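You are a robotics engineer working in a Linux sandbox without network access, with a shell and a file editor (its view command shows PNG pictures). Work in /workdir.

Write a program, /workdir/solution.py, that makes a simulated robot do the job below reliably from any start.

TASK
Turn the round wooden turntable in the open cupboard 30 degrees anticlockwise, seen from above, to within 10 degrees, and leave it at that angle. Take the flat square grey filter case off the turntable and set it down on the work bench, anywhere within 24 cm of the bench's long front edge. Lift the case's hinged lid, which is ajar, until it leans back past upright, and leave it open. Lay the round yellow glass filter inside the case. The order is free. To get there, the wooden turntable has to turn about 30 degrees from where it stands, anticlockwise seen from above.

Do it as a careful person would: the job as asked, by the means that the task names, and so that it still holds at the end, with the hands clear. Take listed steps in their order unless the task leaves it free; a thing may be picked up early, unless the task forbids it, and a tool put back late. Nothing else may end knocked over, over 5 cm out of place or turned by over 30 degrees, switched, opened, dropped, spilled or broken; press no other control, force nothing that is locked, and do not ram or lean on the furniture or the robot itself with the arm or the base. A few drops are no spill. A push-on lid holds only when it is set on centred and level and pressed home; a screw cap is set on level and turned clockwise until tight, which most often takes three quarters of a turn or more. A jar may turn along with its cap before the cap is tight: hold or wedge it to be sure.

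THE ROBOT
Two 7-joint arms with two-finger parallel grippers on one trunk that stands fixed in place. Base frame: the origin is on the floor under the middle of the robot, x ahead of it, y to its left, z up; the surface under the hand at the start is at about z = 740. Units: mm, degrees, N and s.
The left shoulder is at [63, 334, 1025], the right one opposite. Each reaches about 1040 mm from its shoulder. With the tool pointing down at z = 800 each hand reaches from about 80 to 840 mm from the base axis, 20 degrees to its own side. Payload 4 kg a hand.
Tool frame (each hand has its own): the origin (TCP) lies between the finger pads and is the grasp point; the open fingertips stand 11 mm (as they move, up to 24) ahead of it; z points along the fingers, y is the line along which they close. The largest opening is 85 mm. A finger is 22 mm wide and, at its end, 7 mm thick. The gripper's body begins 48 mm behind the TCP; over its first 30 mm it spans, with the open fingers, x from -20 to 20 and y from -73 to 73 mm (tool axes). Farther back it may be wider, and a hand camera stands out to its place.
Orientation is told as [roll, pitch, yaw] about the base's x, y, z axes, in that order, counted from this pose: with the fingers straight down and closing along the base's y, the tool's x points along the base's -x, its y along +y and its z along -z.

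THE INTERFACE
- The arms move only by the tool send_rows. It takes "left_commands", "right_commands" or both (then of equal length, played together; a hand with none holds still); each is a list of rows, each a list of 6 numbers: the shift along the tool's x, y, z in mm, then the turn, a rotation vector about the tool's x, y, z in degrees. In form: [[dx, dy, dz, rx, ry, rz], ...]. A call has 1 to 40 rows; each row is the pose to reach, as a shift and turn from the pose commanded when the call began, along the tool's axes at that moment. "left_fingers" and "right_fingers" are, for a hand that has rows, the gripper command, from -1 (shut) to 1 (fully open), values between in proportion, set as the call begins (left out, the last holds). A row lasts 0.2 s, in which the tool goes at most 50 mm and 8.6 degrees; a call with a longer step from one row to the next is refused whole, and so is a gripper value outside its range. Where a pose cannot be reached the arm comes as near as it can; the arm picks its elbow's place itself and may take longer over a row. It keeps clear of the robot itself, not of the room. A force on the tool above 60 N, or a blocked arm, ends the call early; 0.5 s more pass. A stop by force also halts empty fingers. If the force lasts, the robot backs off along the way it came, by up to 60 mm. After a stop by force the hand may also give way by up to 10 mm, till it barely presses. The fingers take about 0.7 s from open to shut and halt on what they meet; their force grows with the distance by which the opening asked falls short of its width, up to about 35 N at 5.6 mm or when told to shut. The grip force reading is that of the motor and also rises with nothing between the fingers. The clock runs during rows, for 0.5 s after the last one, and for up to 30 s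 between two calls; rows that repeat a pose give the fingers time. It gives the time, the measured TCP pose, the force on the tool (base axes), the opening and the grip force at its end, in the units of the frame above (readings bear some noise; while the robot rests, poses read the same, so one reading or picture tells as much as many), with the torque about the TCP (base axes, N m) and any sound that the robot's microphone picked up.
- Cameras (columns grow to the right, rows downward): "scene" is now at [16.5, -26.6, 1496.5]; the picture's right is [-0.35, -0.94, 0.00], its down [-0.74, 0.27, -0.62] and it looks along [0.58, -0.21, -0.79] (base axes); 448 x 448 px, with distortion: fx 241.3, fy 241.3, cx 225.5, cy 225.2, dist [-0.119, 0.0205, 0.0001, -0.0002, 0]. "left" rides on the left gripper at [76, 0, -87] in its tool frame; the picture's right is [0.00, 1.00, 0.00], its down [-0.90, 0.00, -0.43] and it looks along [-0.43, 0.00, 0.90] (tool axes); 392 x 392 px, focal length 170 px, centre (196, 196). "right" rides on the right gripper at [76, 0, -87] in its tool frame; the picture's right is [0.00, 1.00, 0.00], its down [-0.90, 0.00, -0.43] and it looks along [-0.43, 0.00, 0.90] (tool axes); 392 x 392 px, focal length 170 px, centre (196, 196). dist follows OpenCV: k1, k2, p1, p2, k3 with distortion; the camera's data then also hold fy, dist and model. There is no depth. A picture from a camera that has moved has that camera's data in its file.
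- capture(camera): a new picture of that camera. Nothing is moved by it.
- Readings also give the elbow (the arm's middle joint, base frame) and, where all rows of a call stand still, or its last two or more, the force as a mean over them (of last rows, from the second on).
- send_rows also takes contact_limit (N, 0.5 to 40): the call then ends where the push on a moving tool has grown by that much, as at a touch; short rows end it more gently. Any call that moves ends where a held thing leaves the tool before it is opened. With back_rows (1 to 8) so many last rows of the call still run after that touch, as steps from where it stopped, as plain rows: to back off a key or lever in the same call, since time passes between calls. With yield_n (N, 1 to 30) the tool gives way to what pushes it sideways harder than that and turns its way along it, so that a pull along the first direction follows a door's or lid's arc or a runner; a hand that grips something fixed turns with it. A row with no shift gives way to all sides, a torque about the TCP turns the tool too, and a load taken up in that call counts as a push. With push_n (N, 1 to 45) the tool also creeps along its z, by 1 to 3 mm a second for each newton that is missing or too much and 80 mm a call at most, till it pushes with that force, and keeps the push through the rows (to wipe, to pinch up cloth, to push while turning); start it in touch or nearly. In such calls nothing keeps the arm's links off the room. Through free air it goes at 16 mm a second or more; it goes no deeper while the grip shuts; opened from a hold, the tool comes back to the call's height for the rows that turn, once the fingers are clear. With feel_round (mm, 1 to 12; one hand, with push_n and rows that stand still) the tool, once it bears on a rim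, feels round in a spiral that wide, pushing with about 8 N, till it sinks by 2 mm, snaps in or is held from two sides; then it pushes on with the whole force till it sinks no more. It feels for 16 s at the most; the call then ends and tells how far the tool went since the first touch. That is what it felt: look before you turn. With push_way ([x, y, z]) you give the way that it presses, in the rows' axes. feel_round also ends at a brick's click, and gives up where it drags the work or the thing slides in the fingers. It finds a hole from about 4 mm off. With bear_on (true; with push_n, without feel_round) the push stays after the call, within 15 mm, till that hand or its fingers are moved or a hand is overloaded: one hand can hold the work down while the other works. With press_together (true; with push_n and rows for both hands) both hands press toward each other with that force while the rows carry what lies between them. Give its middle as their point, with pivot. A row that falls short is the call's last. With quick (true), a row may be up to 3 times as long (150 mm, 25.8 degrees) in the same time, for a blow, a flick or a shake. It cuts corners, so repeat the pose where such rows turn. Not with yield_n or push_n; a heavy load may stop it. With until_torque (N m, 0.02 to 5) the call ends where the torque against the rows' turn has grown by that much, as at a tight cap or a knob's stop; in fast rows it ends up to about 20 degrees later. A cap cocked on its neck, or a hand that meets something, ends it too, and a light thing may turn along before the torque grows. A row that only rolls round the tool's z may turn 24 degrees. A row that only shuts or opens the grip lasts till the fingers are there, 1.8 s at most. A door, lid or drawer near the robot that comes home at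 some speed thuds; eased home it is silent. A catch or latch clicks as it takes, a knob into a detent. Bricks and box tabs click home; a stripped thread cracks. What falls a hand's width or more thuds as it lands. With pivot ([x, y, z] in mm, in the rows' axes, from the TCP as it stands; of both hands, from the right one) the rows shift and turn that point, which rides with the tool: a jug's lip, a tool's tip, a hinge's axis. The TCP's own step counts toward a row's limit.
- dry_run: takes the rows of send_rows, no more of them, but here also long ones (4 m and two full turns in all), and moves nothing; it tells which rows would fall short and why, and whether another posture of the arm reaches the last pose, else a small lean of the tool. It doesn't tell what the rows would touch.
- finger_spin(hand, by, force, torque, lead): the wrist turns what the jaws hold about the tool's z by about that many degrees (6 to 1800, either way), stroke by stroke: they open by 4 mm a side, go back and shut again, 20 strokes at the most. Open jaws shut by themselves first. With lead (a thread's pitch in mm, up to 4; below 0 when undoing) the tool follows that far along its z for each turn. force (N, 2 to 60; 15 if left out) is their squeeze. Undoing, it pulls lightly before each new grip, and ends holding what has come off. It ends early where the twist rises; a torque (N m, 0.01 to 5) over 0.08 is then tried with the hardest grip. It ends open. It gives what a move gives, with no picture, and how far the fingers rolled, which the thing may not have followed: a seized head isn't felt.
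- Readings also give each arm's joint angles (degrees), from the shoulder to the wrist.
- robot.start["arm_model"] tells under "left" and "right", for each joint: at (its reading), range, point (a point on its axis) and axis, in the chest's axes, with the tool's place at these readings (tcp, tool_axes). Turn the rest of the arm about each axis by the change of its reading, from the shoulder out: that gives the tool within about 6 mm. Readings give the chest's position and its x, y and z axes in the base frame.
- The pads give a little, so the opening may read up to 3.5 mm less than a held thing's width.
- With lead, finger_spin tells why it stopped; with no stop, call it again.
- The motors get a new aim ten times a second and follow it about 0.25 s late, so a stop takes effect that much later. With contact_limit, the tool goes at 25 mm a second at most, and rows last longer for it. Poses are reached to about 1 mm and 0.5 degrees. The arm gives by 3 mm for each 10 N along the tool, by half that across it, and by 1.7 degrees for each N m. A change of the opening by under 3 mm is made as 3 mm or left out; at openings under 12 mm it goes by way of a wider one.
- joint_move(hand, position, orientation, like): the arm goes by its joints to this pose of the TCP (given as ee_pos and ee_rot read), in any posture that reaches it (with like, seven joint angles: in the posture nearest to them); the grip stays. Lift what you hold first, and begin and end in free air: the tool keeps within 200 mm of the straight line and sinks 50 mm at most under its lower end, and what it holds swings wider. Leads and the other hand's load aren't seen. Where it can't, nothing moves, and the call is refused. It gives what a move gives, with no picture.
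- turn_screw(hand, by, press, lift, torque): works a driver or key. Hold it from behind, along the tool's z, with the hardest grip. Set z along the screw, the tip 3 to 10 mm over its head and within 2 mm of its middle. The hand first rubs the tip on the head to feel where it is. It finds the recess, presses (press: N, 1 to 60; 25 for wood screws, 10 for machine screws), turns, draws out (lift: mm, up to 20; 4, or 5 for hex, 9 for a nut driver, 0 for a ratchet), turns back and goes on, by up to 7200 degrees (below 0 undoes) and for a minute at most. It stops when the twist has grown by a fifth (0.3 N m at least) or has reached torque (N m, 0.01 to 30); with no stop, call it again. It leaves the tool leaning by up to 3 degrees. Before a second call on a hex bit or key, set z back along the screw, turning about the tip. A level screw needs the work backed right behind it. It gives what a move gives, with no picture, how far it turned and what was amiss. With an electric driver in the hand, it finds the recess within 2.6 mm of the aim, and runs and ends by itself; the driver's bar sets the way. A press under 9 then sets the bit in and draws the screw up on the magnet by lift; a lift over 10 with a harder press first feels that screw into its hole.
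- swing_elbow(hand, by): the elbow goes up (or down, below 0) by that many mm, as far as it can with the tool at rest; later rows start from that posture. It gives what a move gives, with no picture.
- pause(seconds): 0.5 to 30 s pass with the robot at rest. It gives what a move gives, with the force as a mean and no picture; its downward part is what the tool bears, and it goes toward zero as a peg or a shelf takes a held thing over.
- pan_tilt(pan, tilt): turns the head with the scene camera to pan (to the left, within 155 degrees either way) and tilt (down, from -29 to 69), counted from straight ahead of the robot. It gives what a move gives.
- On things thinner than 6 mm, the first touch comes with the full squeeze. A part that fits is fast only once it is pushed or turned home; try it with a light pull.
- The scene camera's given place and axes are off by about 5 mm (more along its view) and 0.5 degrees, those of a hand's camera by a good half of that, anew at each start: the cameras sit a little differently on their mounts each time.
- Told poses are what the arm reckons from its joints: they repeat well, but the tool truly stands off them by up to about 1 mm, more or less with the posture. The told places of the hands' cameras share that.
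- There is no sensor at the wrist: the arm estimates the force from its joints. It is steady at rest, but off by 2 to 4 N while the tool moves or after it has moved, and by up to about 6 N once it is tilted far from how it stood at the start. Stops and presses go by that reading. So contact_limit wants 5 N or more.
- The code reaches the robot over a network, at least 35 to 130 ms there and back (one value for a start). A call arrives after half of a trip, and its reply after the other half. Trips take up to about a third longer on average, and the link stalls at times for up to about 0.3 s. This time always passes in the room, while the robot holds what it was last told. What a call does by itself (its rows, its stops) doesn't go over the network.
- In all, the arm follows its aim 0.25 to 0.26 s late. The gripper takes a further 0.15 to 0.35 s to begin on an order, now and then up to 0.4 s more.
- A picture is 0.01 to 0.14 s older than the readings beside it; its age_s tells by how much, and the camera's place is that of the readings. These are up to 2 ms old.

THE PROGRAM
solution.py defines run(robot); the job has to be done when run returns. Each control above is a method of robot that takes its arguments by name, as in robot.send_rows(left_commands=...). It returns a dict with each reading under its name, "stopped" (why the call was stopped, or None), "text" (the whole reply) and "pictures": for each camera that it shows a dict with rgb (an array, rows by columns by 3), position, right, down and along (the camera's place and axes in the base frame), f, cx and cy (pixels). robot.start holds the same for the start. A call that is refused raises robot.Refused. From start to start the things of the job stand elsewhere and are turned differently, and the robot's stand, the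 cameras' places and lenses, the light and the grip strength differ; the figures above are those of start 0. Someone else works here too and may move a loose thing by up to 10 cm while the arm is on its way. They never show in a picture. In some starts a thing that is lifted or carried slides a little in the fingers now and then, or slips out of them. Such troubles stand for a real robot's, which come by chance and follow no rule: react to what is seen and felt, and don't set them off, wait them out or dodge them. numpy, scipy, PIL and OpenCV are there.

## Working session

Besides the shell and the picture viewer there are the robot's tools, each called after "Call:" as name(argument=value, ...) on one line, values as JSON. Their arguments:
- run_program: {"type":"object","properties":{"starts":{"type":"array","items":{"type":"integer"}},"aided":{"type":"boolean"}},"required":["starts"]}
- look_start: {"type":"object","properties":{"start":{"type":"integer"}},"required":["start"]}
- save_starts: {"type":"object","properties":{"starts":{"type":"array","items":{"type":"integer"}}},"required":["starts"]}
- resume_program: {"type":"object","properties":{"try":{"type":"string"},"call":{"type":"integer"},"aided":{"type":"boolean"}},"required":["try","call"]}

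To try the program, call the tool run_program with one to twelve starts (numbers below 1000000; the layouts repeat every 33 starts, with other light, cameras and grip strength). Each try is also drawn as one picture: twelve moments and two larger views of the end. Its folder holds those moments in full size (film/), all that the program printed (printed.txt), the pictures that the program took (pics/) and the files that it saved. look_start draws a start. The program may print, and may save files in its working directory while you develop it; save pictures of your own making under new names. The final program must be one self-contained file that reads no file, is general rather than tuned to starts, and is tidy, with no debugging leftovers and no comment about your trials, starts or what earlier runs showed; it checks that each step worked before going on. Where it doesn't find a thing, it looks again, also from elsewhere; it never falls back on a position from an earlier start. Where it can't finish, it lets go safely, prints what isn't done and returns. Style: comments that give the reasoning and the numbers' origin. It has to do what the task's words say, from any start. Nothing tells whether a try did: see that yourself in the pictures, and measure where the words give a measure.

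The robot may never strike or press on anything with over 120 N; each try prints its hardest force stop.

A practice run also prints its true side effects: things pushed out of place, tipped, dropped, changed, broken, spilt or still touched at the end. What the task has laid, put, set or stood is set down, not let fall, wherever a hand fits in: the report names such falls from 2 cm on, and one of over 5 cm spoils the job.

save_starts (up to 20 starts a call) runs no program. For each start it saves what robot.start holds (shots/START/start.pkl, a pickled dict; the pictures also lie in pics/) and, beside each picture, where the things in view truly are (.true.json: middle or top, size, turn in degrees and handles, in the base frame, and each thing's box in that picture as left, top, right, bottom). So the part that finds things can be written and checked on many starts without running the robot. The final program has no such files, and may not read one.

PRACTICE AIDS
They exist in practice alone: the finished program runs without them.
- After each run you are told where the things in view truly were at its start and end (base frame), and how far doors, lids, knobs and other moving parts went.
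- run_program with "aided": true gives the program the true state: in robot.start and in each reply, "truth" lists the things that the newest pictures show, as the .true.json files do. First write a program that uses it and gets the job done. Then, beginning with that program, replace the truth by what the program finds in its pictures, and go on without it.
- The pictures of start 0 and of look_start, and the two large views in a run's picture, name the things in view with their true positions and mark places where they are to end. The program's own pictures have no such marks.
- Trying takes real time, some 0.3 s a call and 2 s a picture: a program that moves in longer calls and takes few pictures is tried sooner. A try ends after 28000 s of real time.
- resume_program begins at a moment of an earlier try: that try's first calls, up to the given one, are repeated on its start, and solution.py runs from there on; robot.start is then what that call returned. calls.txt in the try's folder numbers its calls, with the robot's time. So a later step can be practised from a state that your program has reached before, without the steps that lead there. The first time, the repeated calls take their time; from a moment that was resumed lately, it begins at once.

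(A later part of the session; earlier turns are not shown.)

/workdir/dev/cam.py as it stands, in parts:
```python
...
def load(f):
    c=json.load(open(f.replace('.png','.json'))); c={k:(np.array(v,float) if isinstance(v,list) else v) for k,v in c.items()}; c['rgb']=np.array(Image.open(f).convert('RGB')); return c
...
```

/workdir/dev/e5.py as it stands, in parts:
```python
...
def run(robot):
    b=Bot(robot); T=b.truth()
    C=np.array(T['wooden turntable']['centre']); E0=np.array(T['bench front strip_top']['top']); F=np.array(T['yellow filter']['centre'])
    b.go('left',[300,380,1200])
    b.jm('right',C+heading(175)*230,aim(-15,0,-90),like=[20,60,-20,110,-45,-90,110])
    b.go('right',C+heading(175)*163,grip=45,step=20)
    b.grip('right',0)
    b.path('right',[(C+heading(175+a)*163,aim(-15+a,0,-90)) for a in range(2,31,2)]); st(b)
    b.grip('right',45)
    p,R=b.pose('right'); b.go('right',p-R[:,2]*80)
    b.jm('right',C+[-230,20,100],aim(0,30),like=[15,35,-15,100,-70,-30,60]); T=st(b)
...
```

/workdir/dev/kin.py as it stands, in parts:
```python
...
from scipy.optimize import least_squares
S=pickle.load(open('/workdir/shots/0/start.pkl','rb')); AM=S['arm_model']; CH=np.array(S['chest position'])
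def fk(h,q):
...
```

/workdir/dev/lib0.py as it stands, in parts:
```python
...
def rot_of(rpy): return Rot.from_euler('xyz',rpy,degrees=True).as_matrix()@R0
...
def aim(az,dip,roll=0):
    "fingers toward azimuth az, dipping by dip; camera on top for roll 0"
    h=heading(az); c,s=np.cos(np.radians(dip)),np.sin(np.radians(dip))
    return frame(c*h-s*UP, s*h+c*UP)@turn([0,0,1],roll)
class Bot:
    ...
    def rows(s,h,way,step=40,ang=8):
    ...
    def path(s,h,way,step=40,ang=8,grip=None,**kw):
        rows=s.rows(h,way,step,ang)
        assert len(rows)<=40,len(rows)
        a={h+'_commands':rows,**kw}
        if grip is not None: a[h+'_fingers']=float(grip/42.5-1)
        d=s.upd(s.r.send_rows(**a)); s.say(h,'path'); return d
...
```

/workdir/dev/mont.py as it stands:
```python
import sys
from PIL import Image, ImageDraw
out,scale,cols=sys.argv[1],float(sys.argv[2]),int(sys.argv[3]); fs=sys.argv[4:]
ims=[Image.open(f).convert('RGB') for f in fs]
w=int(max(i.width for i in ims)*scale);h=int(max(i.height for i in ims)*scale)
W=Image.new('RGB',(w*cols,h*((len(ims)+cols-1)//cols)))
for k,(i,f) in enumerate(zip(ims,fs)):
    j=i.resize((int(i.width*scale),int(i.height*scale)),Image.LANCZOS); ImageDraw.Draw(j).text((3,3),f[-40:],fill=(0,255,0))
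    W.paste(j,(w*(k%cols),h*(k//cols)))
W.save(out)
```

View /workdir/v/a.png

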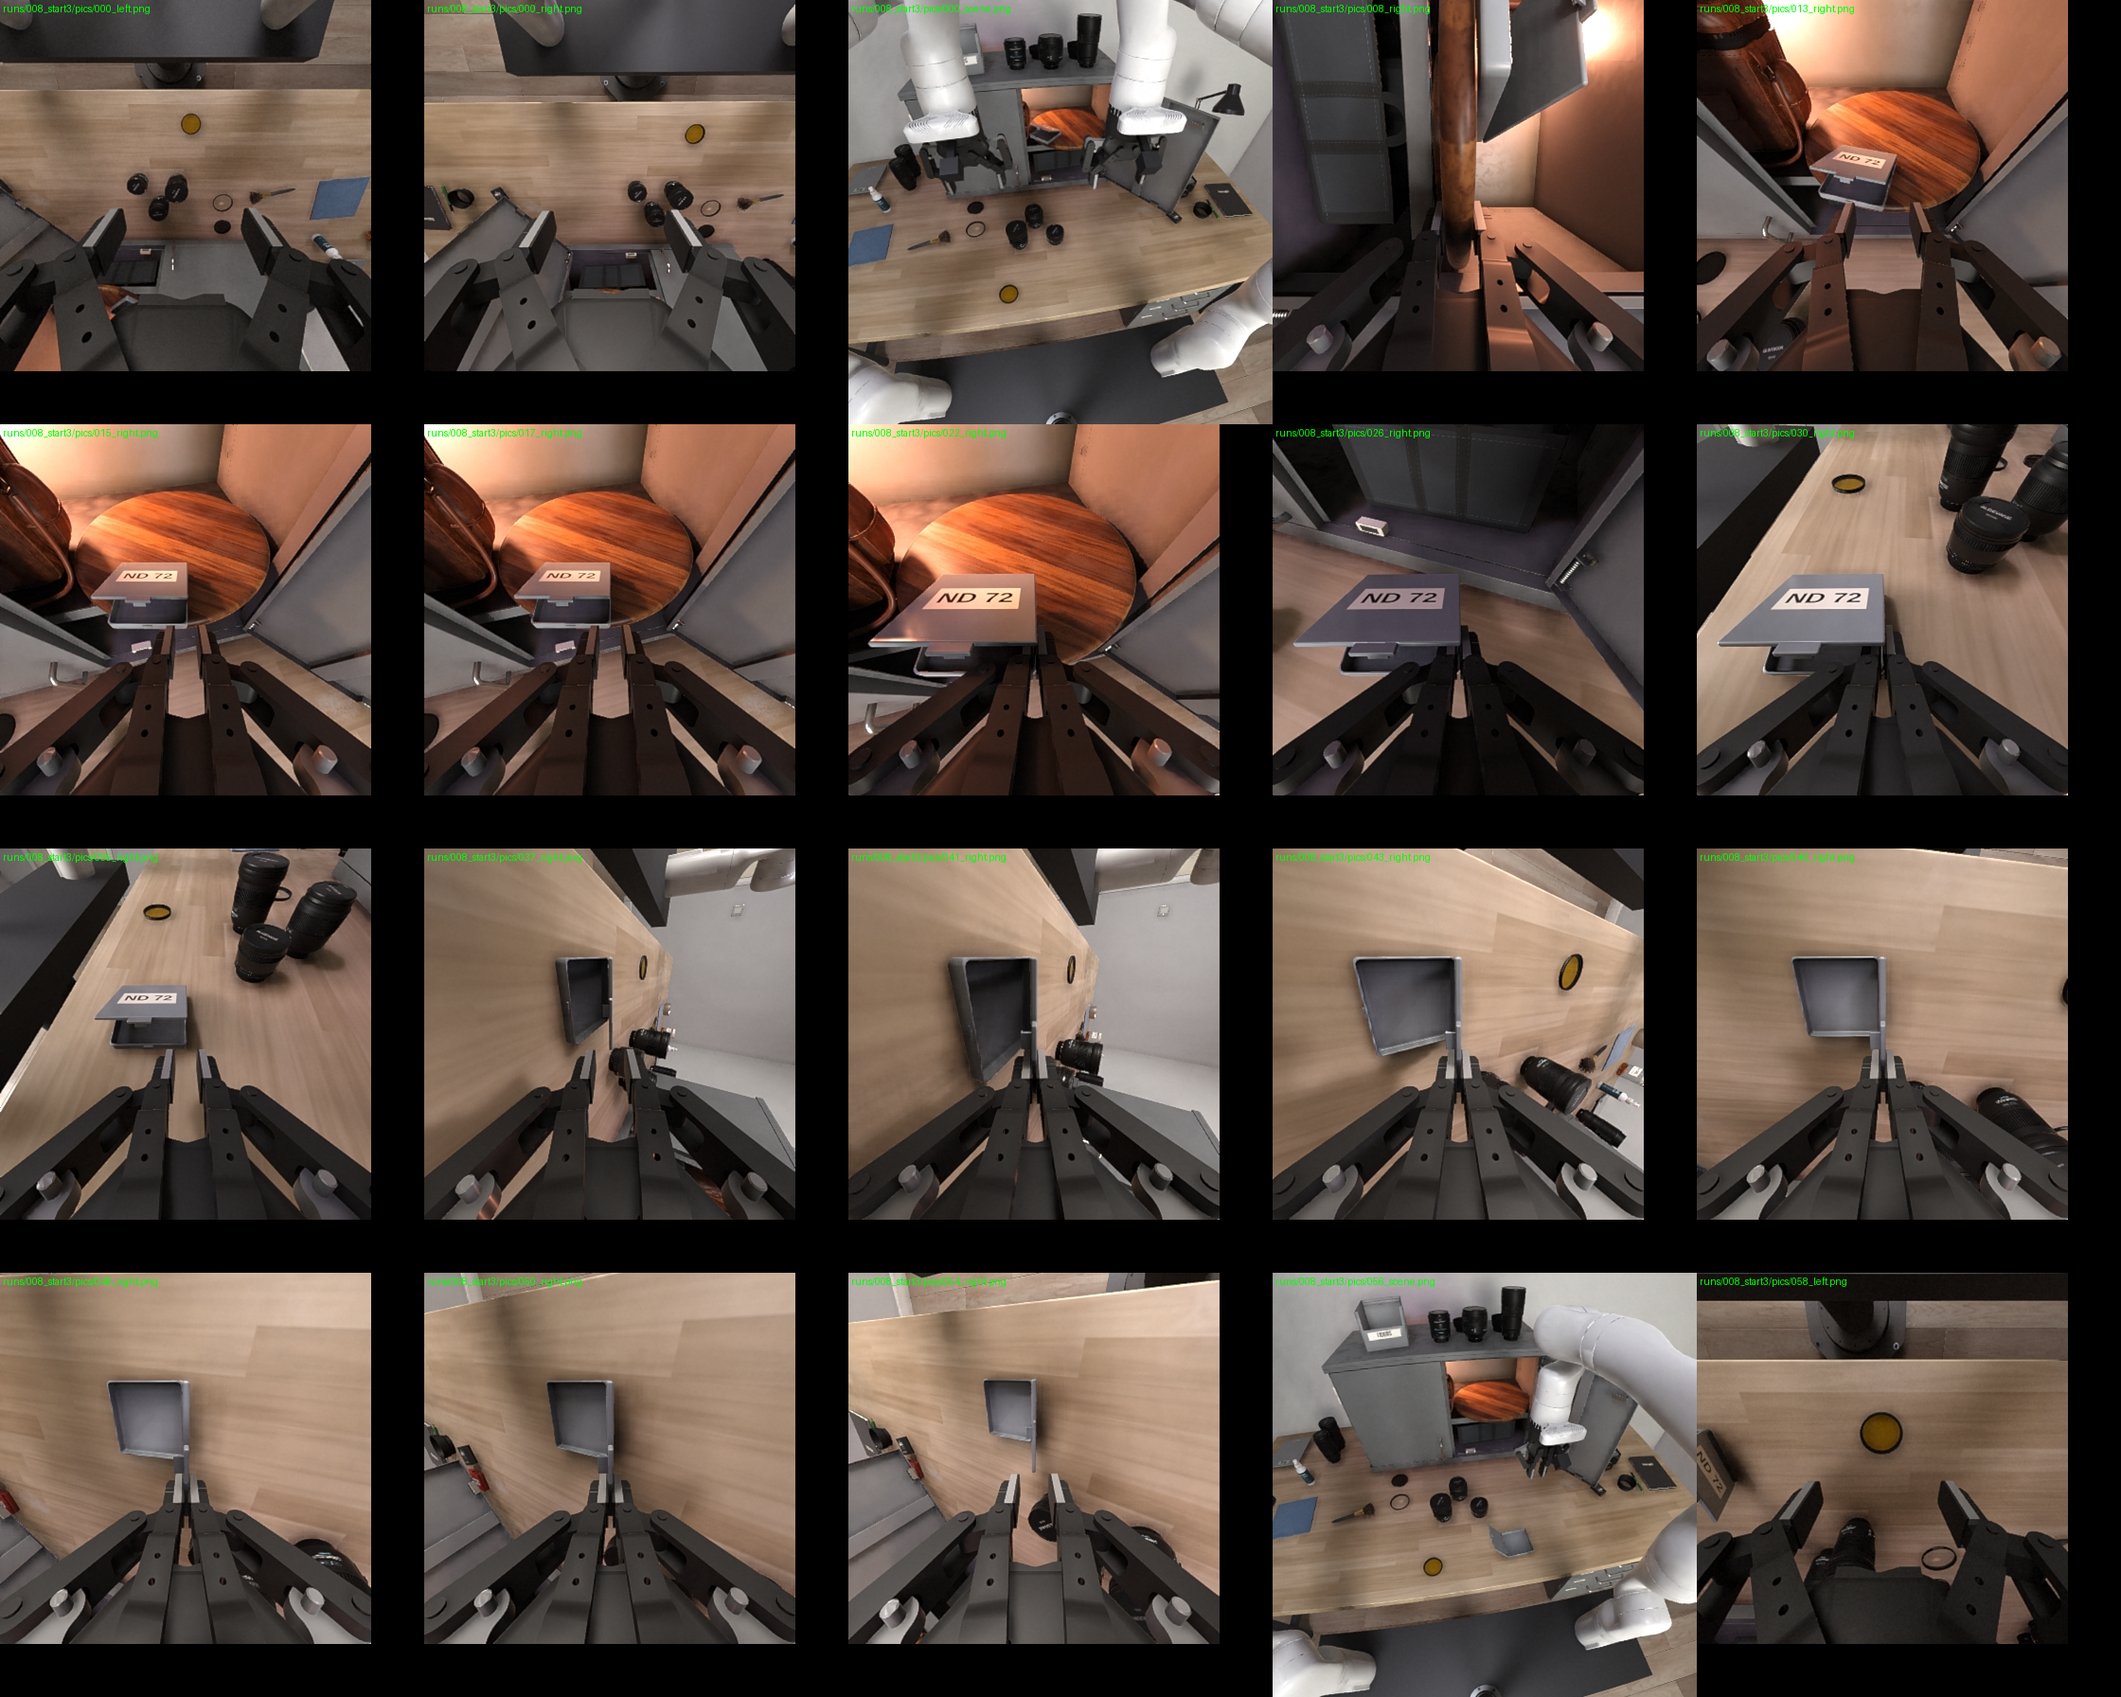

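```bash
cd /workdir && python3 dev/mont.py v/a.png 0.9 6 $(for s in 1 5 9 14 16 20 27 31; do ls shots/$s/pics/*.png; done) && python3 - <<'E'
import pickle,numpy as np,sys
sys.path.insert(0,'dev')
from lib0 import *
np.set_printoptions(precision=2,suppress=True,linewidth=200)
for s in (0,1,2,5,9,14,16,20,27,31):
    S=pickle.load(open(f'shots/{s}/start.pkl','rb')); p=S['pictures']['right']; R=rot_of(S['right_ee_rot'])
    print(s,S['right_ee_pos'],S['right_ee_rot'],S['left_ee_pos'],R.T@(np.array(p['position'])-S['right_ee_pos']),R.T@p['along'],p['f'],p['cx'],p['cy'],S['head pan, tilt'])
print(S.keys(), p.keys(), S['arm_model'].keys(), S['arm_model']['right'])
E
```

```text
0 [340.8, -159.5, 1208.9] [0.0, 0.0, 0.0] [355.8, 122.5, 1208.9] [ 75.7   0.9 -86.2] [-0.43 -0.    0.9 ] 170.5 196.0 196.0 [-20.2, 52.0]
1 [294.4, -233.9, 1240.5] [0.0, 0.0, 0.0] [372.4, 55.6, 1239.1] [ 75.8  -0.4 -86.3] [-0.43 -0.    0.9 ] 170.5 196.0 196.0 [-17.8, 48.9]
2 [351.9, -132.8, 1209.0] [0.0, 0.0, 0.0] [341.5, 158.8, 1209.0] [ 76.8  -0.3 -86.2] [-0.43  0.    0.9 ] 170.5 196.0 196.0 [-3.8, 52.7]
5 [341.5, -158.9, 1209.0] [0.1, 0.0, -0.1] [356.0, 121.2, 1209.0] [ 76.7   -0.48 -86.  ] [-0.43 -0.    0.9 ] 170.5 196.0 196.0 [-17.1, 50.0]
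9 [345.6, -148.9, 1209.2] [0.0, 0.0, 0.1] [363.1, 97.6, 1209.2] [ 76.3   -0.57 -86.3 ] [-0.43 -0.    0.9 ] 170.5 196.0 196.0 [-6.1, 49.6]
14 [341.0, -159.2, 1209.0] [0.0, 0.0, 0.0] [369.1, 71.8, 1209.3] [ 78.    0.6 -85.8] [-0.43 -0.    0.9 ] 170.5 196.0 196.0 [-21.1, 52.1]
16 [309.2, -214.8, 1209.2] [0.0, 0.0, 0.0] [357.0, 118.2, 1209.0] [ 76.5   0.4 -86.3] [-0.43 -0.    0.9 ] 170.5 196.0 196.0 [-13.7, 49.3]
20 [338.3, -164.9, 1208.8] [0.0, 0.0, 0.1] [356.8, 119.6, 1209.4] [ 75.5   -0.27 -86.  ] [-0.43 -0.    0.9 ] 170.5 196.0 196.0 [-17.1, 47.4]
27 [347.5, -146.3, 1208.9] [0.0, -0.1, -0.1] [344.0, 152.4, 1209.3] [ 76.45   0.87 -86.33] [-0.43  0.    0.9 ] 170.5 196.0 196.0 [3.0, 51.6]
31 [308.0, -214.8, 1209.2] [-0.1, 0.1, 0.1] [355.4, 123.7, 1209.5] [ 76.55   0.88 -86.17] [-0.43 -0.    0.9 ] 170.5 196.0 196.0 [-8.4, 42.2]
dict_keys(['stopped', 'text', 'clock', 'left_ee_pos', 'left_ee_rot', 'left_wrist_force', 'left_torque', 'left_finger_gap', 'left_grasp_force', 'left_joint angles', 'left_elbow', 'right_ee_pos', 'right_ee_rot', 'right_wrist_force', 'right_torque', 'right_finger_gap', 'right_grasp_force', 'right_joint angles', 'right_elbow', 'chest position', 'chest axes', 'head pan, tilt', 'pictures', 'arm_model']) dict_keys(['position', 'right', 'down', 'along', 'f', 'cx', 'cy', 'age_s', 'rgb']) dict_keys(['left', 'right']) {'at': [87.03, -9.66, 50.11, 81.87, 7.65, 104.37, 144.69], 'range': [[-175.0, 175.0], [-126.0, 126.0], [-175.0, 175.0], [2.0, 145.0], [-175.0, 175.0], [-117.0, 117.0], [-175.0, 175.0]], 'point': [[60.0, -330.0, -128.4], [65.4, -330.3, 0.0], [69.9, -365.9, 207.4], [64.2, -396.1, 415.6], [225.0, -274.0, 467.7], [308.6, -214.3, 493.7], [308.2, -214.4, 326.3]], 'axis': [[0.0, 0.0, 1.0], [-0.9987, 0.0518, 0.0], [0.0087, 0.1677, -0.9858], [-0.6013, 0.7886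, 0.1288], [-0.7897, -0.562, -0.2459], [-0.5798, 0.8148, -0.0002], [0.0018, 0.0015, 1.0]], 'slides': [False, False, False, False, False, False, False], 'tcp': [307.9, -214.6, 184.2], 'tool_axes': [[-1.0, -0.0021, 0.0018], [-0.0021, 1.0, -0.0015], [-0.0018, -0.0015, -1.0]]}
```

View /workdir/v/a.png

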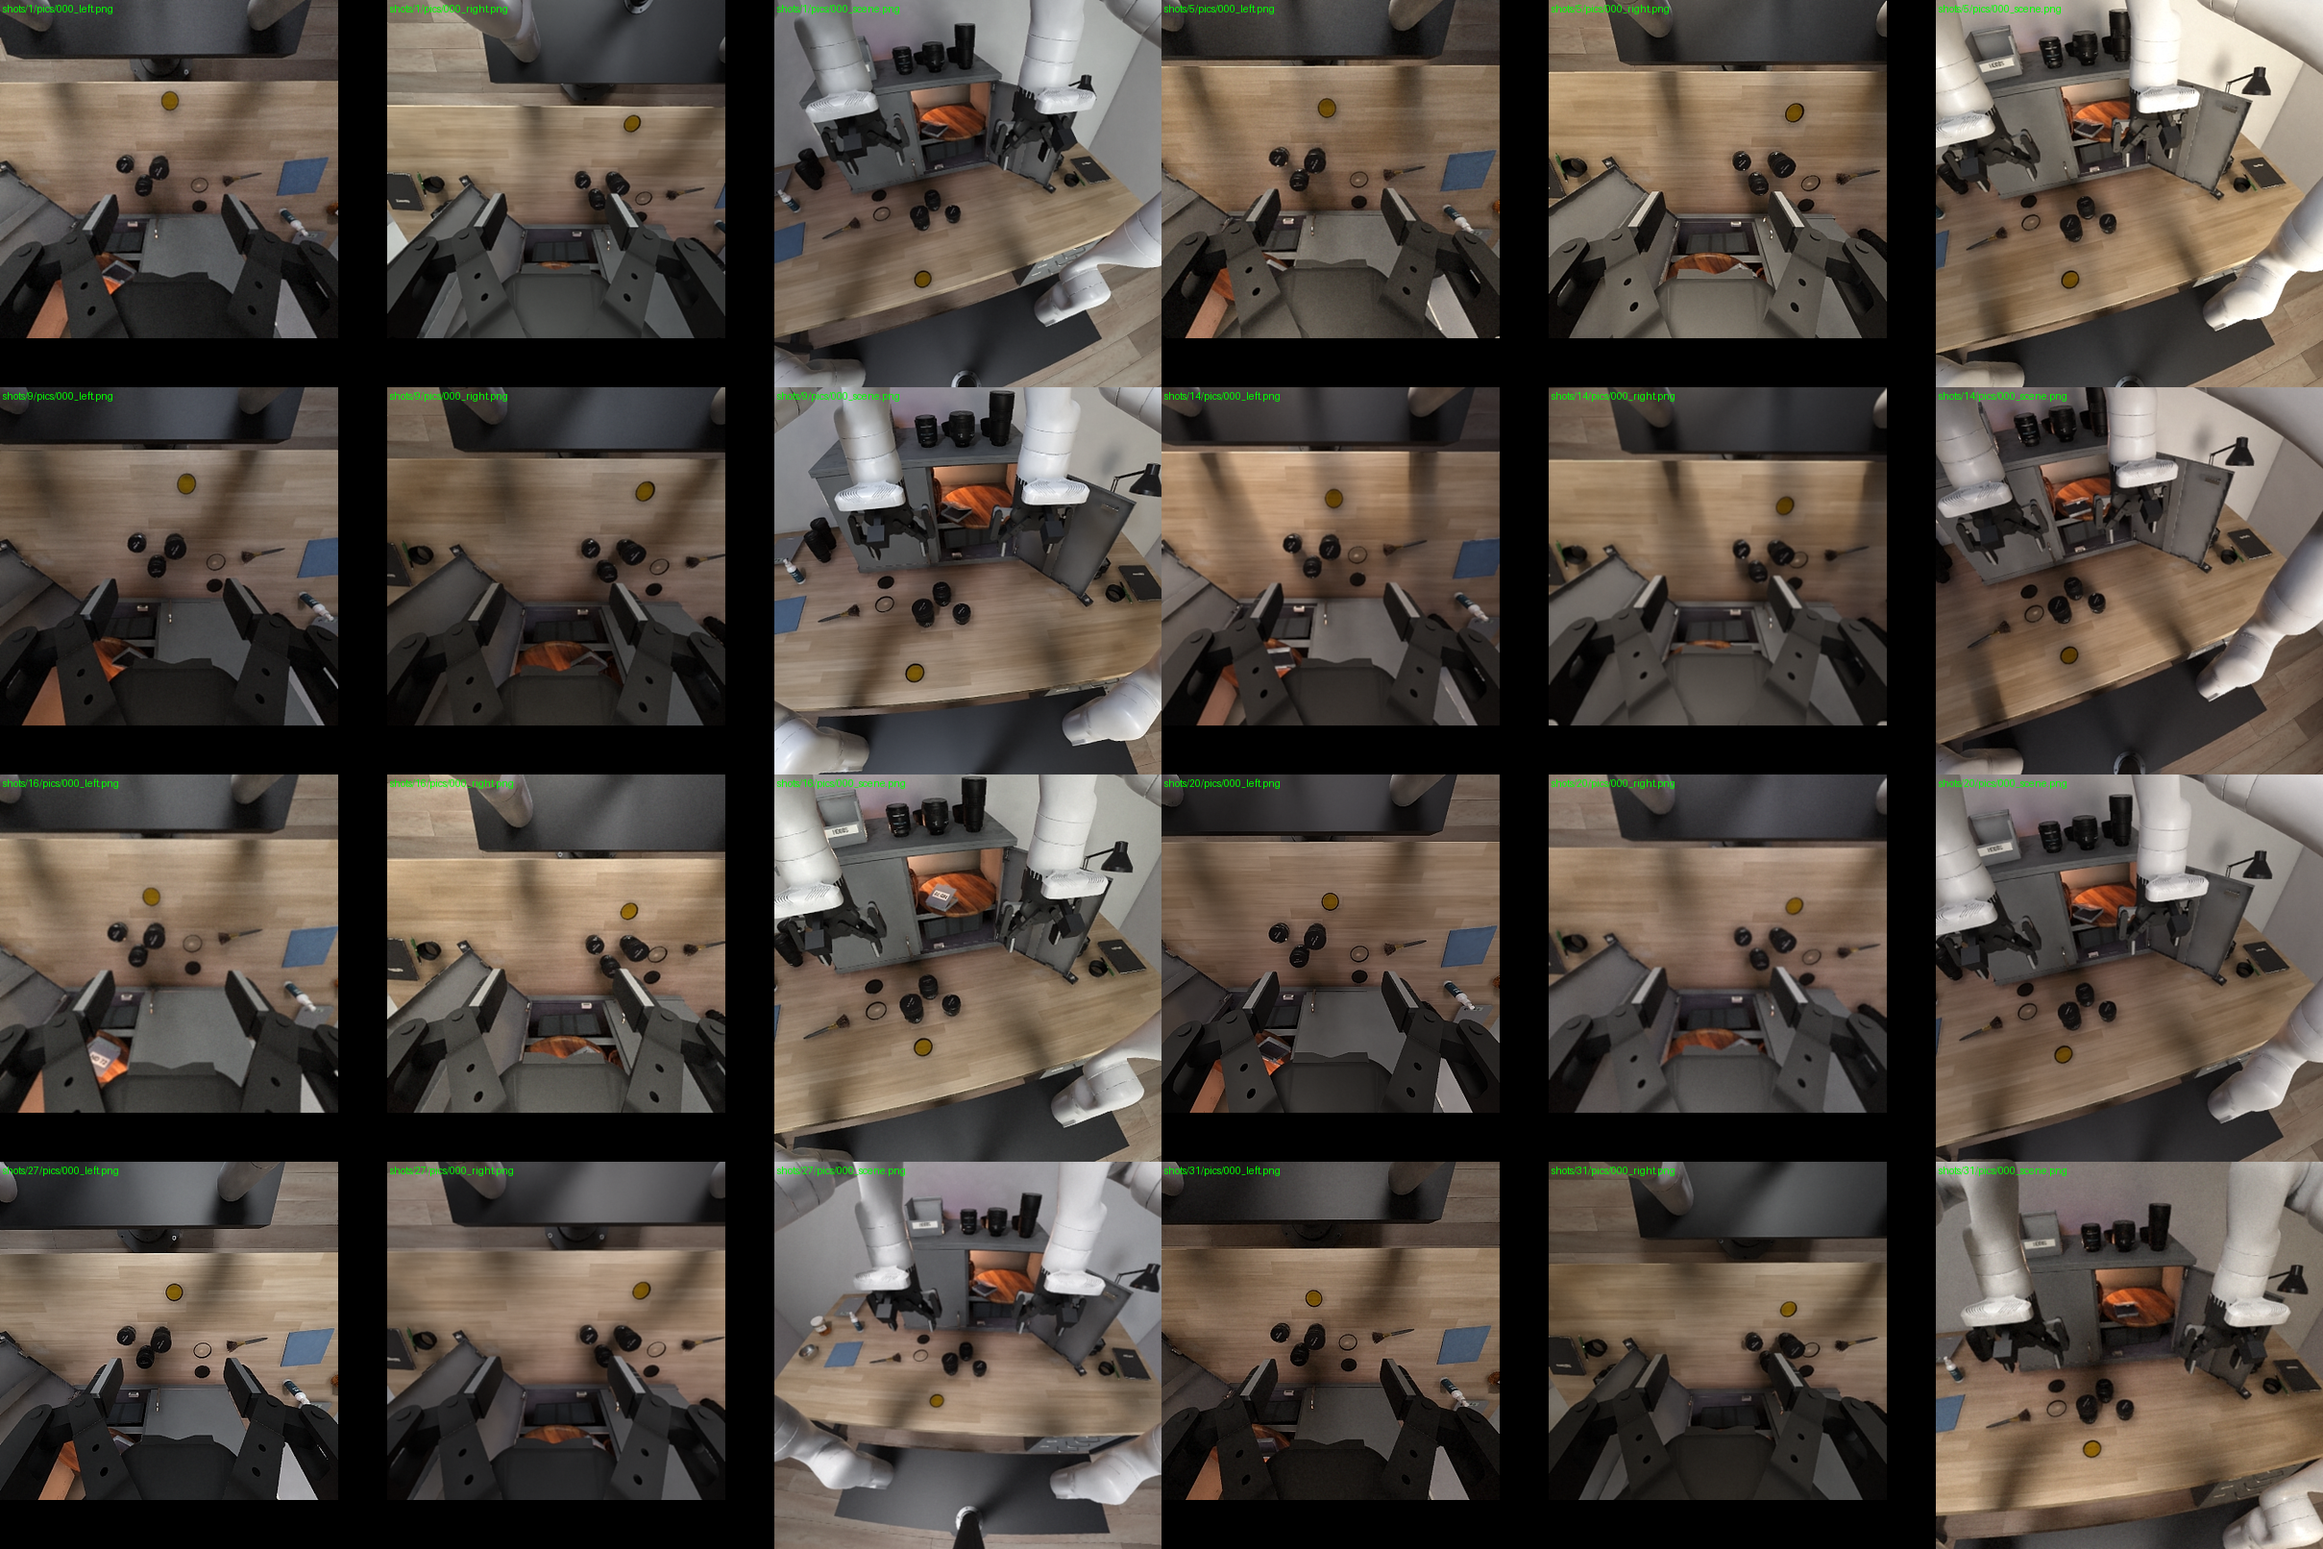

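```bash
mkdir -p /workdir/dev/src && cd /workdir/dev/src && cat > 10_geometry.py <<'E'
"""Turn the turntable, bring the filter case to the bench, open it, lay the yellow filter in.

The right arm does all the work and the left one stands aside. Where things are comes from
the pictures; the constants are the sizes of things and of the hand. Units: mm, degrees, N.
"""

import itertools
from dataclasses import dataclass, replace

import cv2
import numpy as np
from scipy import ndimage
from scipy.spatial.transform import Rotation

# ---------------------------------------------------------------------------------------
# What the task asks
# ---------------------------------------------------------------------------------------

TURN_GOAL = 30.0
TURN_SLACK = 4.0        # well inside the 10 degrees allowed
STRIP_DEPTH = 240.0     # the case has to stand this near to the bench's front edge
LID_GOAL = 118.0        # leaves room for the hand over the tray; the hinge stops at 125
LID_ENOUGH = 105.0      # clearly past upright

# ---------------------------------------------------------------------------------------
# Sizes, as measured on the things and on the hand
# ---------------------------------------------------------------------------------------

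BENCH_Z = 740.0
TABLE_RADIUS, TABLE_THICK = 165.0, 20.0
TABLE_OVER_BENCH = 243.0            # height of the turntable's top on the cupboard's shelf
TRAY_HALF, TRAY_HIGH, WALL = 47.0, 14.0, 3.0
HINGE = np.array([-48.0, 0.0, 15.0])    # in the case's frame, see Case
LID_LONG = 95.0
LID_AJAR = 25.0
FILTER_RADIUS, FILTER_THICK = 31.5, 7.0
PAD_HALF = 11.0                     # half the width of a finger
FULL_GAP = 85.0

X, Y, UP = np.eye(3)
TOOL_DOWN = np.diag([-1.0, 1.0, -1.0])  # the tool's axes at roll = pitch = yaw = 0


class Trouble(Exception):
    """A step did not work; the text says what was seen or felt."""


# ---------------------------------------------------------------------------------------
# Geometry
# ---------------------------------------------------------------------------------------

def norm(v):
    return np.linalg.norm(v, axis=-1)


def unit(v):
    v = np.asarray(v, float)
    return v / np.maximum(norm(v), 1e-9)[..., None]


def wrap(angle, period=360.0):
    return (angle + period / 2) % period - period / 2


def heading(azimuth):
    a = np.radians(azimuth)
    return np.stack([np.cos(a), np.sin(a), np.zeros_like(a)], axis=-1)


def azimuth_of(v):
    return float(np.degrees(np.arctan2(v[1], v[0])))


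def spin(rotation_vector):
    return Rotation.from_rotvec(rotation_vector, degrees=True).as_matrix()


def spin_vector(matrix):
    return Rotation.from_matrix(matrix).as_rotvec(degrees=True)


@dataclass(frozen=True)
class Pose:
    """A frame: its origin p and its axes as the columns of R."""
    p: np.ndarray
    R: np.ndarray

    def __matmul__(self, other):
        return Pose(self.p + self.R @ other.p, self.R @ other.R)

    def inverse(self):
        return Pose(-self.R.T @ self.p, self.R.T)

    def place(self, points):
        return np.asarray(points, float) @ self.R.T + self.p

    def local(self, points):
        return (points - self.p) @ self.R

    def shifted(self, by):
        return Pose(self.p + by, self.R)

    def backed(self, distance):
        return self.shifted(-distance * self.R[:, 2])

    def turned(self, rotation_vector, about):
        turn = spin(rotation_vector)
        return Pose(about + turn @ (self.p - about), turn @ self.R)


def upright(p, azimuth):
    return Pose(np.asarray(p, float), spin(azimuth * UP))


def pointing(p, azimuth, dip, roll=0.0):
    """The tool with its fingers toward an azimuth, dipping; at roll 0 the camera is on top."""
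    return Pose(np.asarray(p, float),
                spin(azimuth * UP) @ spin((dip - 270.0) * Y) @ spin((roll + 180.0) * UP))


def subdivided(poses, step, turn_step):
    """The poses after the first, with straight moves between them cut into short ones."""
    fine = []
    for a, b in zip(poses, poses[1:]):
        turn = spin_vector(b.R @ a.R.T)
        count = int(np.ceil(max(norm(b.p - a.p) / step, norm(turn) / turn_step, 1)))
        fine += [Pose(a.p + s * (b.p - a.p), spin(s * turn) @ a.R)
                 for s in np.arange(1, count + 1) / count]
    return fine


def arc(pose, axis, about, angle):
    """Poses on a circle about an axis; chords of 3 degrees stay within 0.1 mm of it."""
    count = int(np.ceil(max(abs(angle) / 3.0, 1)))
    return [pose.turned(axis * angle * k / count, about) for k in range(1, count + 1)]


def tip_lead(gap):
    """How far the fingertips stand ahead of the TCP: they swing on links 57 mm long."""
    return np.sqrt(57.15 ** 2 - (gap / 2 - 4.9) ** 2) - 32.5


@dataclass(frozen=True)
class Case:
    """The filter case. Its frame: middle of the underside, x from the hinge to the tab."""
    pose: Pose
    lid: float

    @property
    def facing(self):
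        return azimuth_of(self.pose.R[:, 0])

    @property
    def tilt(self):
        return float(np.degrees(np.arccos(np.clip(self.pose.R[2, 2], -1, 1))))

    @property
    def lid_pose(self):
        """The lid's frame: middle of the hinge, x along the lid, z out of its labelled face."""
        return self.pose @ Pose(HINGE, spin(-self.lid * Y))


E
cat > 40_room.py <<'E'
# ---------------------------------------------------------------------------------------
# The room, as distances to what the arm must not touch
# ---------------------------------------------------------------------------------------

def box(pose, low, high):
    """A solid as a function: the distance of points from a box, negative inside."""
    middle, half = (np.add(high, low)) / 2, np.subtract(high, low) / 2

    def distance(points):
        over = np.abs(pose.local(points) - middle) - half
        return norm(np.maximum(over, 0)) + np.minimum(over.max(axis=-1), 0)
    return distance


def drum(top, radius, height):
    def distance(points):
        out = norm(points[..., :2] - top[:2]) - radius
        over = np.abs(points[..., 2] - top[2] + height / 2) - height / 2
        return np.hypot(np.maximum(out, 0), np.maximum(over, 0)) + np.minimum(np.maximum(out, over), 0)
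    return distance


def rod(a, b, radius):
    def distance(points):
        along = np.clip((points - a) @ (b - a) / ((b - a) @ (b - a)), 0, 1)
        return norm(points - a - along[..., None] * (b - a)) - radius
    return distance


def cupboard_solids(frame):
    """The cupboard round the middle of the turntable's top, x pointing into it."""
    door = frame @ upright([-125, -155, 0], 218)
    return [box(frame, (-140, 175, -243), (300, 700, 250)),     # the shut left half
            box(frame, (-140, -210, -243), (300, -145, 250)),   # right side
            box(frame, (-150, -220, 205), (300, 700, 250)),     # top
            box(frame, (-80, -220, 250), (300, 700, 500)),      # what stands on it
            box(frame, (-95, -210, -243), (300, 700, -33)),     # shelf and what is under it
            box(frame, (-140, -210, -243), (300, 700, -190)),   # sill
            box(frame, (-185, 225, -170), (-140, 255, -20)),    # handle of the shut door
            box(door, (0, -15, -243), (370, 60, 225))]          # the open door


def case_solids(case):
    return [box(case.pose, (-TRAY_HALF, -TRAY_HALF, 0), (TRAY_HALF, TRAY_HALF, TRAY_HIGH)),
            box(case.lid_pose, (0, -TRAY_HALF, -2), (LID_LONG + 8, TRAY_HALF, 2))]


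class Room(dict):
    """Lists of solids by name."""

    def distance(self, points, names=None):
        nearest = np.full(points.shape[:-1], 1e3)
        for name in self if names is None else names:
            for solid in self.get(name, ()):
                nearest = np.minimum(nearest, solid(points))
        return nearest


E
cat > 50_arm.py <<'E'
# ---------------------------------------------------------------------------------------
# The arm
# ---------------------------------------------------------------------------------------

class Kinematics:
    """An arm's joints from robot.start["arm_model"]; works on many postures at once."""

    def __init__(self, start, side):
        model = start["arm_model"][side]
        chest = Pose(np.array(start["chest position"]), np.array(start["chest axes"]).T)
        self.zero = np.array(model["at"])
        self.low, self.high = np.array(model["range"]).T
        self.points = chest.place(model["point"])
        self.axes = unit(model["axis"]) @ chest.R.T
        self.tool = chest @ Pose(np.array(model["tcp"]), np.array(model["tool_axes"]).T)

    def forward(self, q):
        """TCP places, tool axes, joint places and joint axes for postures q."""
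        R, shift = np.tile(np.eye(3), (len(q), 1, 1)), np.zeros((len(q), 3))
        joints, axes = [], []
        for point, axis, angle in zip(self.points, self.axes, (q - self.zero).T):
            joints.append(R @ point + shift)
            axes.append(R @ axis)
            R = R @ spin(angle[:, None] * axis)
            shift = joints[-1] - R @ point
        return R @ self.tool.p + shift, R @ self.tool.R, np.stack(joints, 1), np.stack(axes, 1)

    def toward(self, q, pose, rounds):
        """Move postures to a pose with the least joint motion, as the arm does in rows.

        Also gives what is left of the miss (mm; 1 mrad counts as 1 mm) and the Jacobian's
        least singular value, which is small where the joints would have to whip round.
        """
        for _ in range(rounds):
            p, R, joints, axes = self.forward(q)
            miss = np.c_[(pose.p - p) / 1000, np.radians(spin_vector(pose.R @ R.transpose(0, 2, 1)))]
            Jt = np.concatenate([np.cross(axes, (p[:, None] - joints) / 1000), axes], axis=2)
            JJt = Jt.transpose(0, 2, 1) @ Jt
            step = np.degrees(Jt @ np.linalg.solve(JJt + 1e-5 * np.eye(6), miss[..., None]))[..., 0]
            step /= np.maximum(1, np.abs(step).max(axis=1, keepdims=True) / 25)
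            q = np.clip(q + step, self.low, self.high)
        return q, 1000 * norm(miss), np.sqrt(np.abs(np.linalg.eigvalsh(JJt)[:, 0]))


def finger_balls(gap):
    """Balls (x, y, z, radius in the tool's frame) that cover the two fingers."""
    return np.array([[0, side * (gap / 2 + out), tip_lead(gap) - back, radius]
                     for side in (-1, 1) for out, back, radius in ((3, 11, 13), (10, 42, 17))])


# The rest of the hand: knuckles, palm, motor box, camera, the wrist's sensor bar, wrist.
HAND_BALLS = np.array([[0, 46, -62, 25], [0, -46, -62, 25], [0, 0, -85, 38], [-38, 0, -101, 24],
                       [79, 0, -100, 24], [55, 22, -152, 27], [55, -22, -152, 27]]
                      + [[0, 0, z, 47] for z in (-140, -185, -230, -275, -320)], float)
LINK_RADIUS = 52.0


@dataclass
class Plan:
    """A way for the tool, the posture to begin it in, and the room to spare on it (mm)."""
    way: list
    posture: np.ndarray
    spare: float


class Arm:
    """One arm: readings, plans that keep clear of the room, and moves."""

    def __init__(self, robot, side, room):
        self.robot, self.side, self.room = robot, side, room
        self.kinematics = Kinematics(robot.start, side)
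        self.reading = robot.start
        self.load = np.zeros((0, 4))    # balls that cover what the hand carries
        self.random = np.random.default_rng(0)

    @property
    def pose(self):
        turn = Rotation.from_euler("xyz", self.reading[self.side + "_ee_rot"], degrees=True)
        return Pose(np.array(self.reading[self.side + "_ee_pos"], float), turn.as_matrix() @ TOOL_DOWN)

    @property
    def posture(self):
        return np.array(self.reading[self.side + "_joint angles"], float)

    @property
    def gap(self):
        return self.reading[self.side + "_finger_gap"]

    def solids(self):
        """This arm as an obstacle for the other one."""
        p, _, joints, _ = self.kinematics.forward(self.posture[None])
        chain = [*joints[0, [0, 1, 3, 5]], p[0]]
        return [rod(a, b, 90) for a, b in zip(chain, chain[1:])]

    # ----- planning

    def clearance(self, q, gap, touching=()):
        """Least distance of arm, hand and load from the room; fingers may be at `touching`."""
        p, R, joints, _ = self.kinematics.forward(q)

        def distance(balls, names=None):
            centres = balls[:, :3] @ R.transpose(0, 2, 1) + p[:, None]
            return (self.room.distance(centres, names) - balls[:, 3]).min(axis=1)

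        shoulder, elbow, wrist = joints[:, 1], joints[:, 3], joints[:, 5]
        links = np.stack([shoulder + s * (elbow - shoulder) for s in (0.6, 0.8, 1.0)]
                         + [elbow + s * (wrist - elbow) for s in (0.2, 0.4, 0.6, 0.8)], axis=1)
        return np.min([self.room.distance(links).min(axis=1) - LINK_RADIUS,
                       distance(HAND_BALLS),
                       distance(np.r_[finger_balls(gap), self.load], set(self.room) - set(touching))],
                      axis=0)

    def plan(self, way, gap, touching=()):
        """The best posture from which rows can follow a way; None if there is none."""
        kin = self.kinematics
        q = np.r_[self.posture + self.random.normal(0, 25, (60, 7)) * np.linspace(0, 1, 60)[:, None],
                  self.random.uniform(0.8 * kin.low, 0.8 * kin.high, (120, 7))]
        q = first = kin.toward(q, way[0], 25)[0]
        spare, comfort = np.full(len(q), 1e3), np.zeros(len(q))
        poses = [way[0]] + subdivided(way, 25, 8)
        for pose in poses:
            q, miss, agility = kin.toward(q, pose, 3)
            # The real joints stray a few degrees from this forecast, hence the 6 degrees.
            to_stop = np.minimum(q - kin.low, kin.high - q).min(axis=1) - 6
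            freedom = np.minimum(2 * to_stop, 600 * (agility - 0.04))
            spare = np.min([spare, self.clearance(q, gap, touching), freedom], axis=0)
            comfort += np.minimum(freedom, 60) / len(poses)
            keep = (miss < 3) & (spare > 0)
            if not keep.any():
                return None
            q, first, spare, comfort = q[keep], first[keep], spare[keep], comfort[keep]
        # Room counts most; then a high elbow and a short trip from the present posture.
        elbow = kin.forward(first)[2][:, 3, 2]
        best = np.argmax(np.minimum(spare, 30) + 0.2 * comfort + 0.03 * elbow
                         - 0.08 * norm(first - self.posture))
        return Plan(way, first[best], float(spare[best]))

    def route(self, goal):
        """Postures that lead to the goal posture through free air, by a detour if need be."""
        kin, here = self.kinematics, self.posture
        ends = self.clearance(np.array([here, goal]), self.gap)
        share = np.linspace(0, 1, 24)[:, None]
        # 30 mm of room is wanted, less only next to an end that has less itself.
        wanted = np.r_[np.minimum(30, ends[0] - 3 + 40 * share[:, 0]),
                       np.minimum(30, ends[1] - 3 + 40 * share[::-1, 0])]
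        for spread in (0, 8, 15, 25, 35, 50, 50, 70, 70):
            vias = (here + goal) / 2 + self.random.normal(0, spread, (60 if spread else 1, 7))
            vias = np.clip(vias, kin.low + 8, kin.high - 8)
            ways = np.concatenate([here + share * (vias - here)[:, None],
                                   vias[:, None] + share * (goal - vias)[:, None]], axis=1)
            room = self.clearance(ways.reshape(-1, 7), self.gap).reshape(len(vias), -1)
            free = (room >= wanted).all(axis=1)
            if free.any():
                p, R, _, _ = kin.forward(ways.reshape(-1, 7))
                # The shortest for the tool, which also should tip as little as it can.
                track = np.c_[p, 300 * R[:, 2]].reshape(len(vias), -1, 6)
                length = norm(np.diff(track, axis=1)).sum(axis=1)
                return [vias[np.argmin(np.where(free, length, np.inf))], goal] if spread else [goal]
        raise Trouble("no free way for the arm")

    # ----- moving

    def travel(self, plan):
        """Go through free air to the beginning of a plan."""
        stops = self.route(plan.posture)
        for a, b in zip([self.posture] + stops, stops):
            # Short legs keep the real way close to the one that was checked.
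            legs = int(np.ceil(max(np.abs(b - a).max() / 50, 1)))
            for leg in range(1, legs + 1):
                q = a + (b - a) * leg / legs
                p, R, _, _ = self.kinematics.forward(q[None])
                self.joint_move(plan.way[0] if b is stops[-1] and leg == legs else Pose(p[0], R[0]), q)

    def joint_move(self, pose, like):
        turn = pose.R @ TOOL_DOWN
        yaw = azimuth_of(turn[:, 0])
        rest = spin(-yaw * UP) @ turn   # taken apart by hand, so that a level tool is no special case
        angles = [*np.degrees([np.arctan2(-rest[1, 2], rest[1, 1]), np.arctan2(-rest[2, 0], rest[0, 0])]), yaw]
        self.reading = self.robot.joint_move(hand=self.side, position=pose.p.tolist(),
                                             orientation=[float(a) for a in angles], like=like.tolist())
        if self.reading["stopped"]:
            raise Trouble(self.reading["stopped"])

    def feel(self, way, step=25.0, turn_step=6.0, gap=None, **options):
        """Follow a way in rows; gives the reason if the arm stopped on it, else None."""
        poses = subdivided([self.pose, *way], step, turn_step)
        if gap is not None:
            options[self.side + "_fingers"] = float(2 * gap / FULL_GAP - 1)
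        for first in range(0, len(poses), 40):
            steps = [self.pose.inverse() @ pose for pose in poses[first:first + 40]]
            options[self.side + "_commands"] = [np.r_[s.p, spin_vector(s.R)].tolist() for s in steps]
            self.reading = self.robot.send_rows(**options)
            if self.reading["stopped"]:
                return self.reading["stopped"]
        return None

    def follow(self, way, **options):
        """Follow a way to its end, or raise Trouble."""
        stopped = self.feel(way, **options)
        if stopped or norm(self.pose.p - way[-1].p) > 8:
            raise Trouble(stopped or "the arm fell short of its aim")

    def grip(self, gap):
        self.feel([self.pose], gap=gap)
        return self.gap


E
cd /workdir && cat > dev/t_plan.py <<'E'
import time,pickle,glob
exec(''.join(open(f).read() for f in ['dev/src/10_geometry.py','dev/src/40_room.py','dev/src/50_arm.py']))
np.set_printoptions(precision=2,suppress=True,linewidth=200)
import sys; sys.path.insert(0,'dev'); import lib0
print(pointing([0,0,0],20,35,-90).R-lib0.aim(20,35,-90), tip_lead(85),tip_lead(0),tip_lead(63))
class Rb: start=pickle.load(open('shots/0/start.pkl','rb'))
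room=Room(); C=np.array([910,-190,983.])
room['bench']=[lambda p:p[...,2]-BENCH_Z]; room['cupboard']=cupboard_solids(upright(C,0)); room['turntable']=[drum(C,165,33)]
room['robot']=[drum(np.array([0,0,1600.]),70,900),drum(np.array([60,-330,1080.]),70,400)]
room['clutter']=[drum(np.array([482,68,845.]),45,105),drum(np.array([480,-70,803.]),40,105),drum(np.array([572,0,833.]),45,105)]
arm=Arm(Rb,'right',room)
def T(name,way,gap,touch=(),move=True):
    t=time.time(); P=arm.plan(way,gap,touch); t1=time.time()
    if P is None: print(name,None,round(t1-t,2)); return
    r=arm.route(P.posture); q=P.posture[None]
    for p in subdivided(way,10,3): q=arm.kinematics.toward(q,p,3)[0]
    print(name,P.posture.round(),round(P.spare,1),'end',q[0].round(),len(r),round(t1-t,2),round(time.time()-t1,2))
    if move: arm.reading=dict(arm.reading,**{'right_joint angles':q[0],'right_finger_gap':gap})
T('look',[pointing(C+[-250,20,90],0,30)],20)
g=pointing(C+heading(175)*163-10*UP,-15,0,-90); a=arc(g,UP,C,30)
T('turn',[g.backed(70),g]+a+[a[-1].backed(70)],45,['turntable'])
T('look',[pointing(C+[-250,20,90],0,30)],20)
g=pointing(C+[-160,20,27],-15,35)
T('grasp',[g.backed(73),g,g.shifted(20*UP),g.shifted([-130,0,20])],18,['turntable'])
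for az in (-90,-60,-120,180,95):
  g=pointing([330,-250,767],az,35)
  T('set%d'%az,[g.shifted(60*UP),g,g.backed(80)],18,['bench'],az==-90)
for roll in (90,-90):
  H=np.array([330,-300,755.]); g=pointing(H,-90,25,roll).backed(95); a=arc(g,X,H,93)
  T('lid',[g.backed(60),g]+a+[a[-1].backed(60)],24,move=False)
for az in (0,45,90,135,180,-135,-90,-45):
  T('fil%d'%az,[pointing([330,100,860],az,90),pointing([330,100,760],az,90),pointing([330,-250,790],az,90)],85,['bench'],move=False)
E
python3 dev/t_plan.py
```

```text
[[-0.  0. -0.]
 [ 0.  0. -0.]
 [-0. -0. -0.]] 10.539081077550897 24.439551280283197 18.08223502377094
look [-15.  28. -56. 111. -73. -46.  71.] 56.6 end [-15.  28. -56. 111. -73. -46.  71.] 1 0.04 0.0
turn [ 30.  54. -12. 113. -51. -89. 106.] 23.6 end [ -3.  51.   2. 127.  20. -89.  88.] 1 0.11 0.02
look [-14.  27. -56. 111. -73. -45.  70.] 56.3 end [-14.  27. -56. 111. -73. -45.  70.] 2 0.04 0.07
grasp [  3.  35. -45.  95. -89. -60.  75.] 33.9 end [  3.  29. -46. 109. -87. -60.  63.] 1 0.1 0.02
set-90 [  36.   52.  -21.  110. -137.  -81.    1.] 29.8 end [  42.   57.  -22.   99. -140.  -87.    1.] 1 0.07 0.01
set-60 [  44.   51.  -28.  128. -119.  -76.   -7.] 22.1 end [  51.   55.  -30.  120. -125.  -80.   -8.] 1 0.07 0.01
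set-120 [  22.   57.  -24.   96. -150.  -90.   -3.] 25.2 end [  27.   63.  -23.   81. -151.  -97.   -2.] 1 0.07 0.01
set180 [ -17.   68.  -49.   88. -160.  -94.  -39.] 16.4 end [ -13.   73.  -47.   72. -158. -103.  -35.] 1 0.06 0.01
set95 [ -74.   79.  -72.  126. -150.  -41.  -97.] 26.3 end [ -81.   81.  -71.  118. -150.  -53.  -89.] 2 0.06 0.08
lid [  44.   66.  -27.   88. -139. -102.  -91.] 11.8 end [ -84.   47.  -78.  122. -158.  -53.   -5.] 1 0.16 0.04
lid [  40.   68.  -34.   88. -136. -105.   85.] 11.2 end [ -85.   56.  -87.  122. -147.  -58.  161.] 1 0.15 0.04
fil0 [  29.   49.  -52.   88. -138.  -64.   89.] 7.8 end [ -18.   37.  -48.  135. -122.  -32.  103.] 2 0.13 0.1
fil45 [  28.   50.  -55.   88. -136.  -65.  132.] 7.9 end [ -21.   39.  -52.  135. -119.  -34.  145.] 2 0.13 0.11
fil90 [ 50.  38. -12.  89.   9.  54.  25.] 6.3 end [  6.  28. -13. 136.  20.  18.  53.] 2 0.1 0.17
fil135 [  37.   43.  -36.   88. -152.  -58. -126.] 7.2 end [  -7.   31.  -31.  135. -137.  -23. -106.] 2 0.08 0.1
fil180 [  35.   44.  -40.   88. -148.  -59.  -83.] 7.4 end [ -10.   32.  -35.  135. -133.  -25.  -65.] 1 0.1 0.03
fil-135 [  32.   46.  -45.   88. -144.  -61.  -41.] 7.5 end [ -13.   34.  -40.  135. -129.  -27.  -25.] 1 0.11 0.03
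fil-90 [  31.   47.  -47.   88. -143.  -61.    2.] 7.6 end [ -15.   34.  -42.  135. -127.  -28.   18.] 1 0.12 0.03
fil-45 [  30.   49.  -51.   88. -139.  -63.   45.] 7.8 end [ -18.   36.  -47.  135. -123.  -31.   59.] 2 0.13 0.1
```

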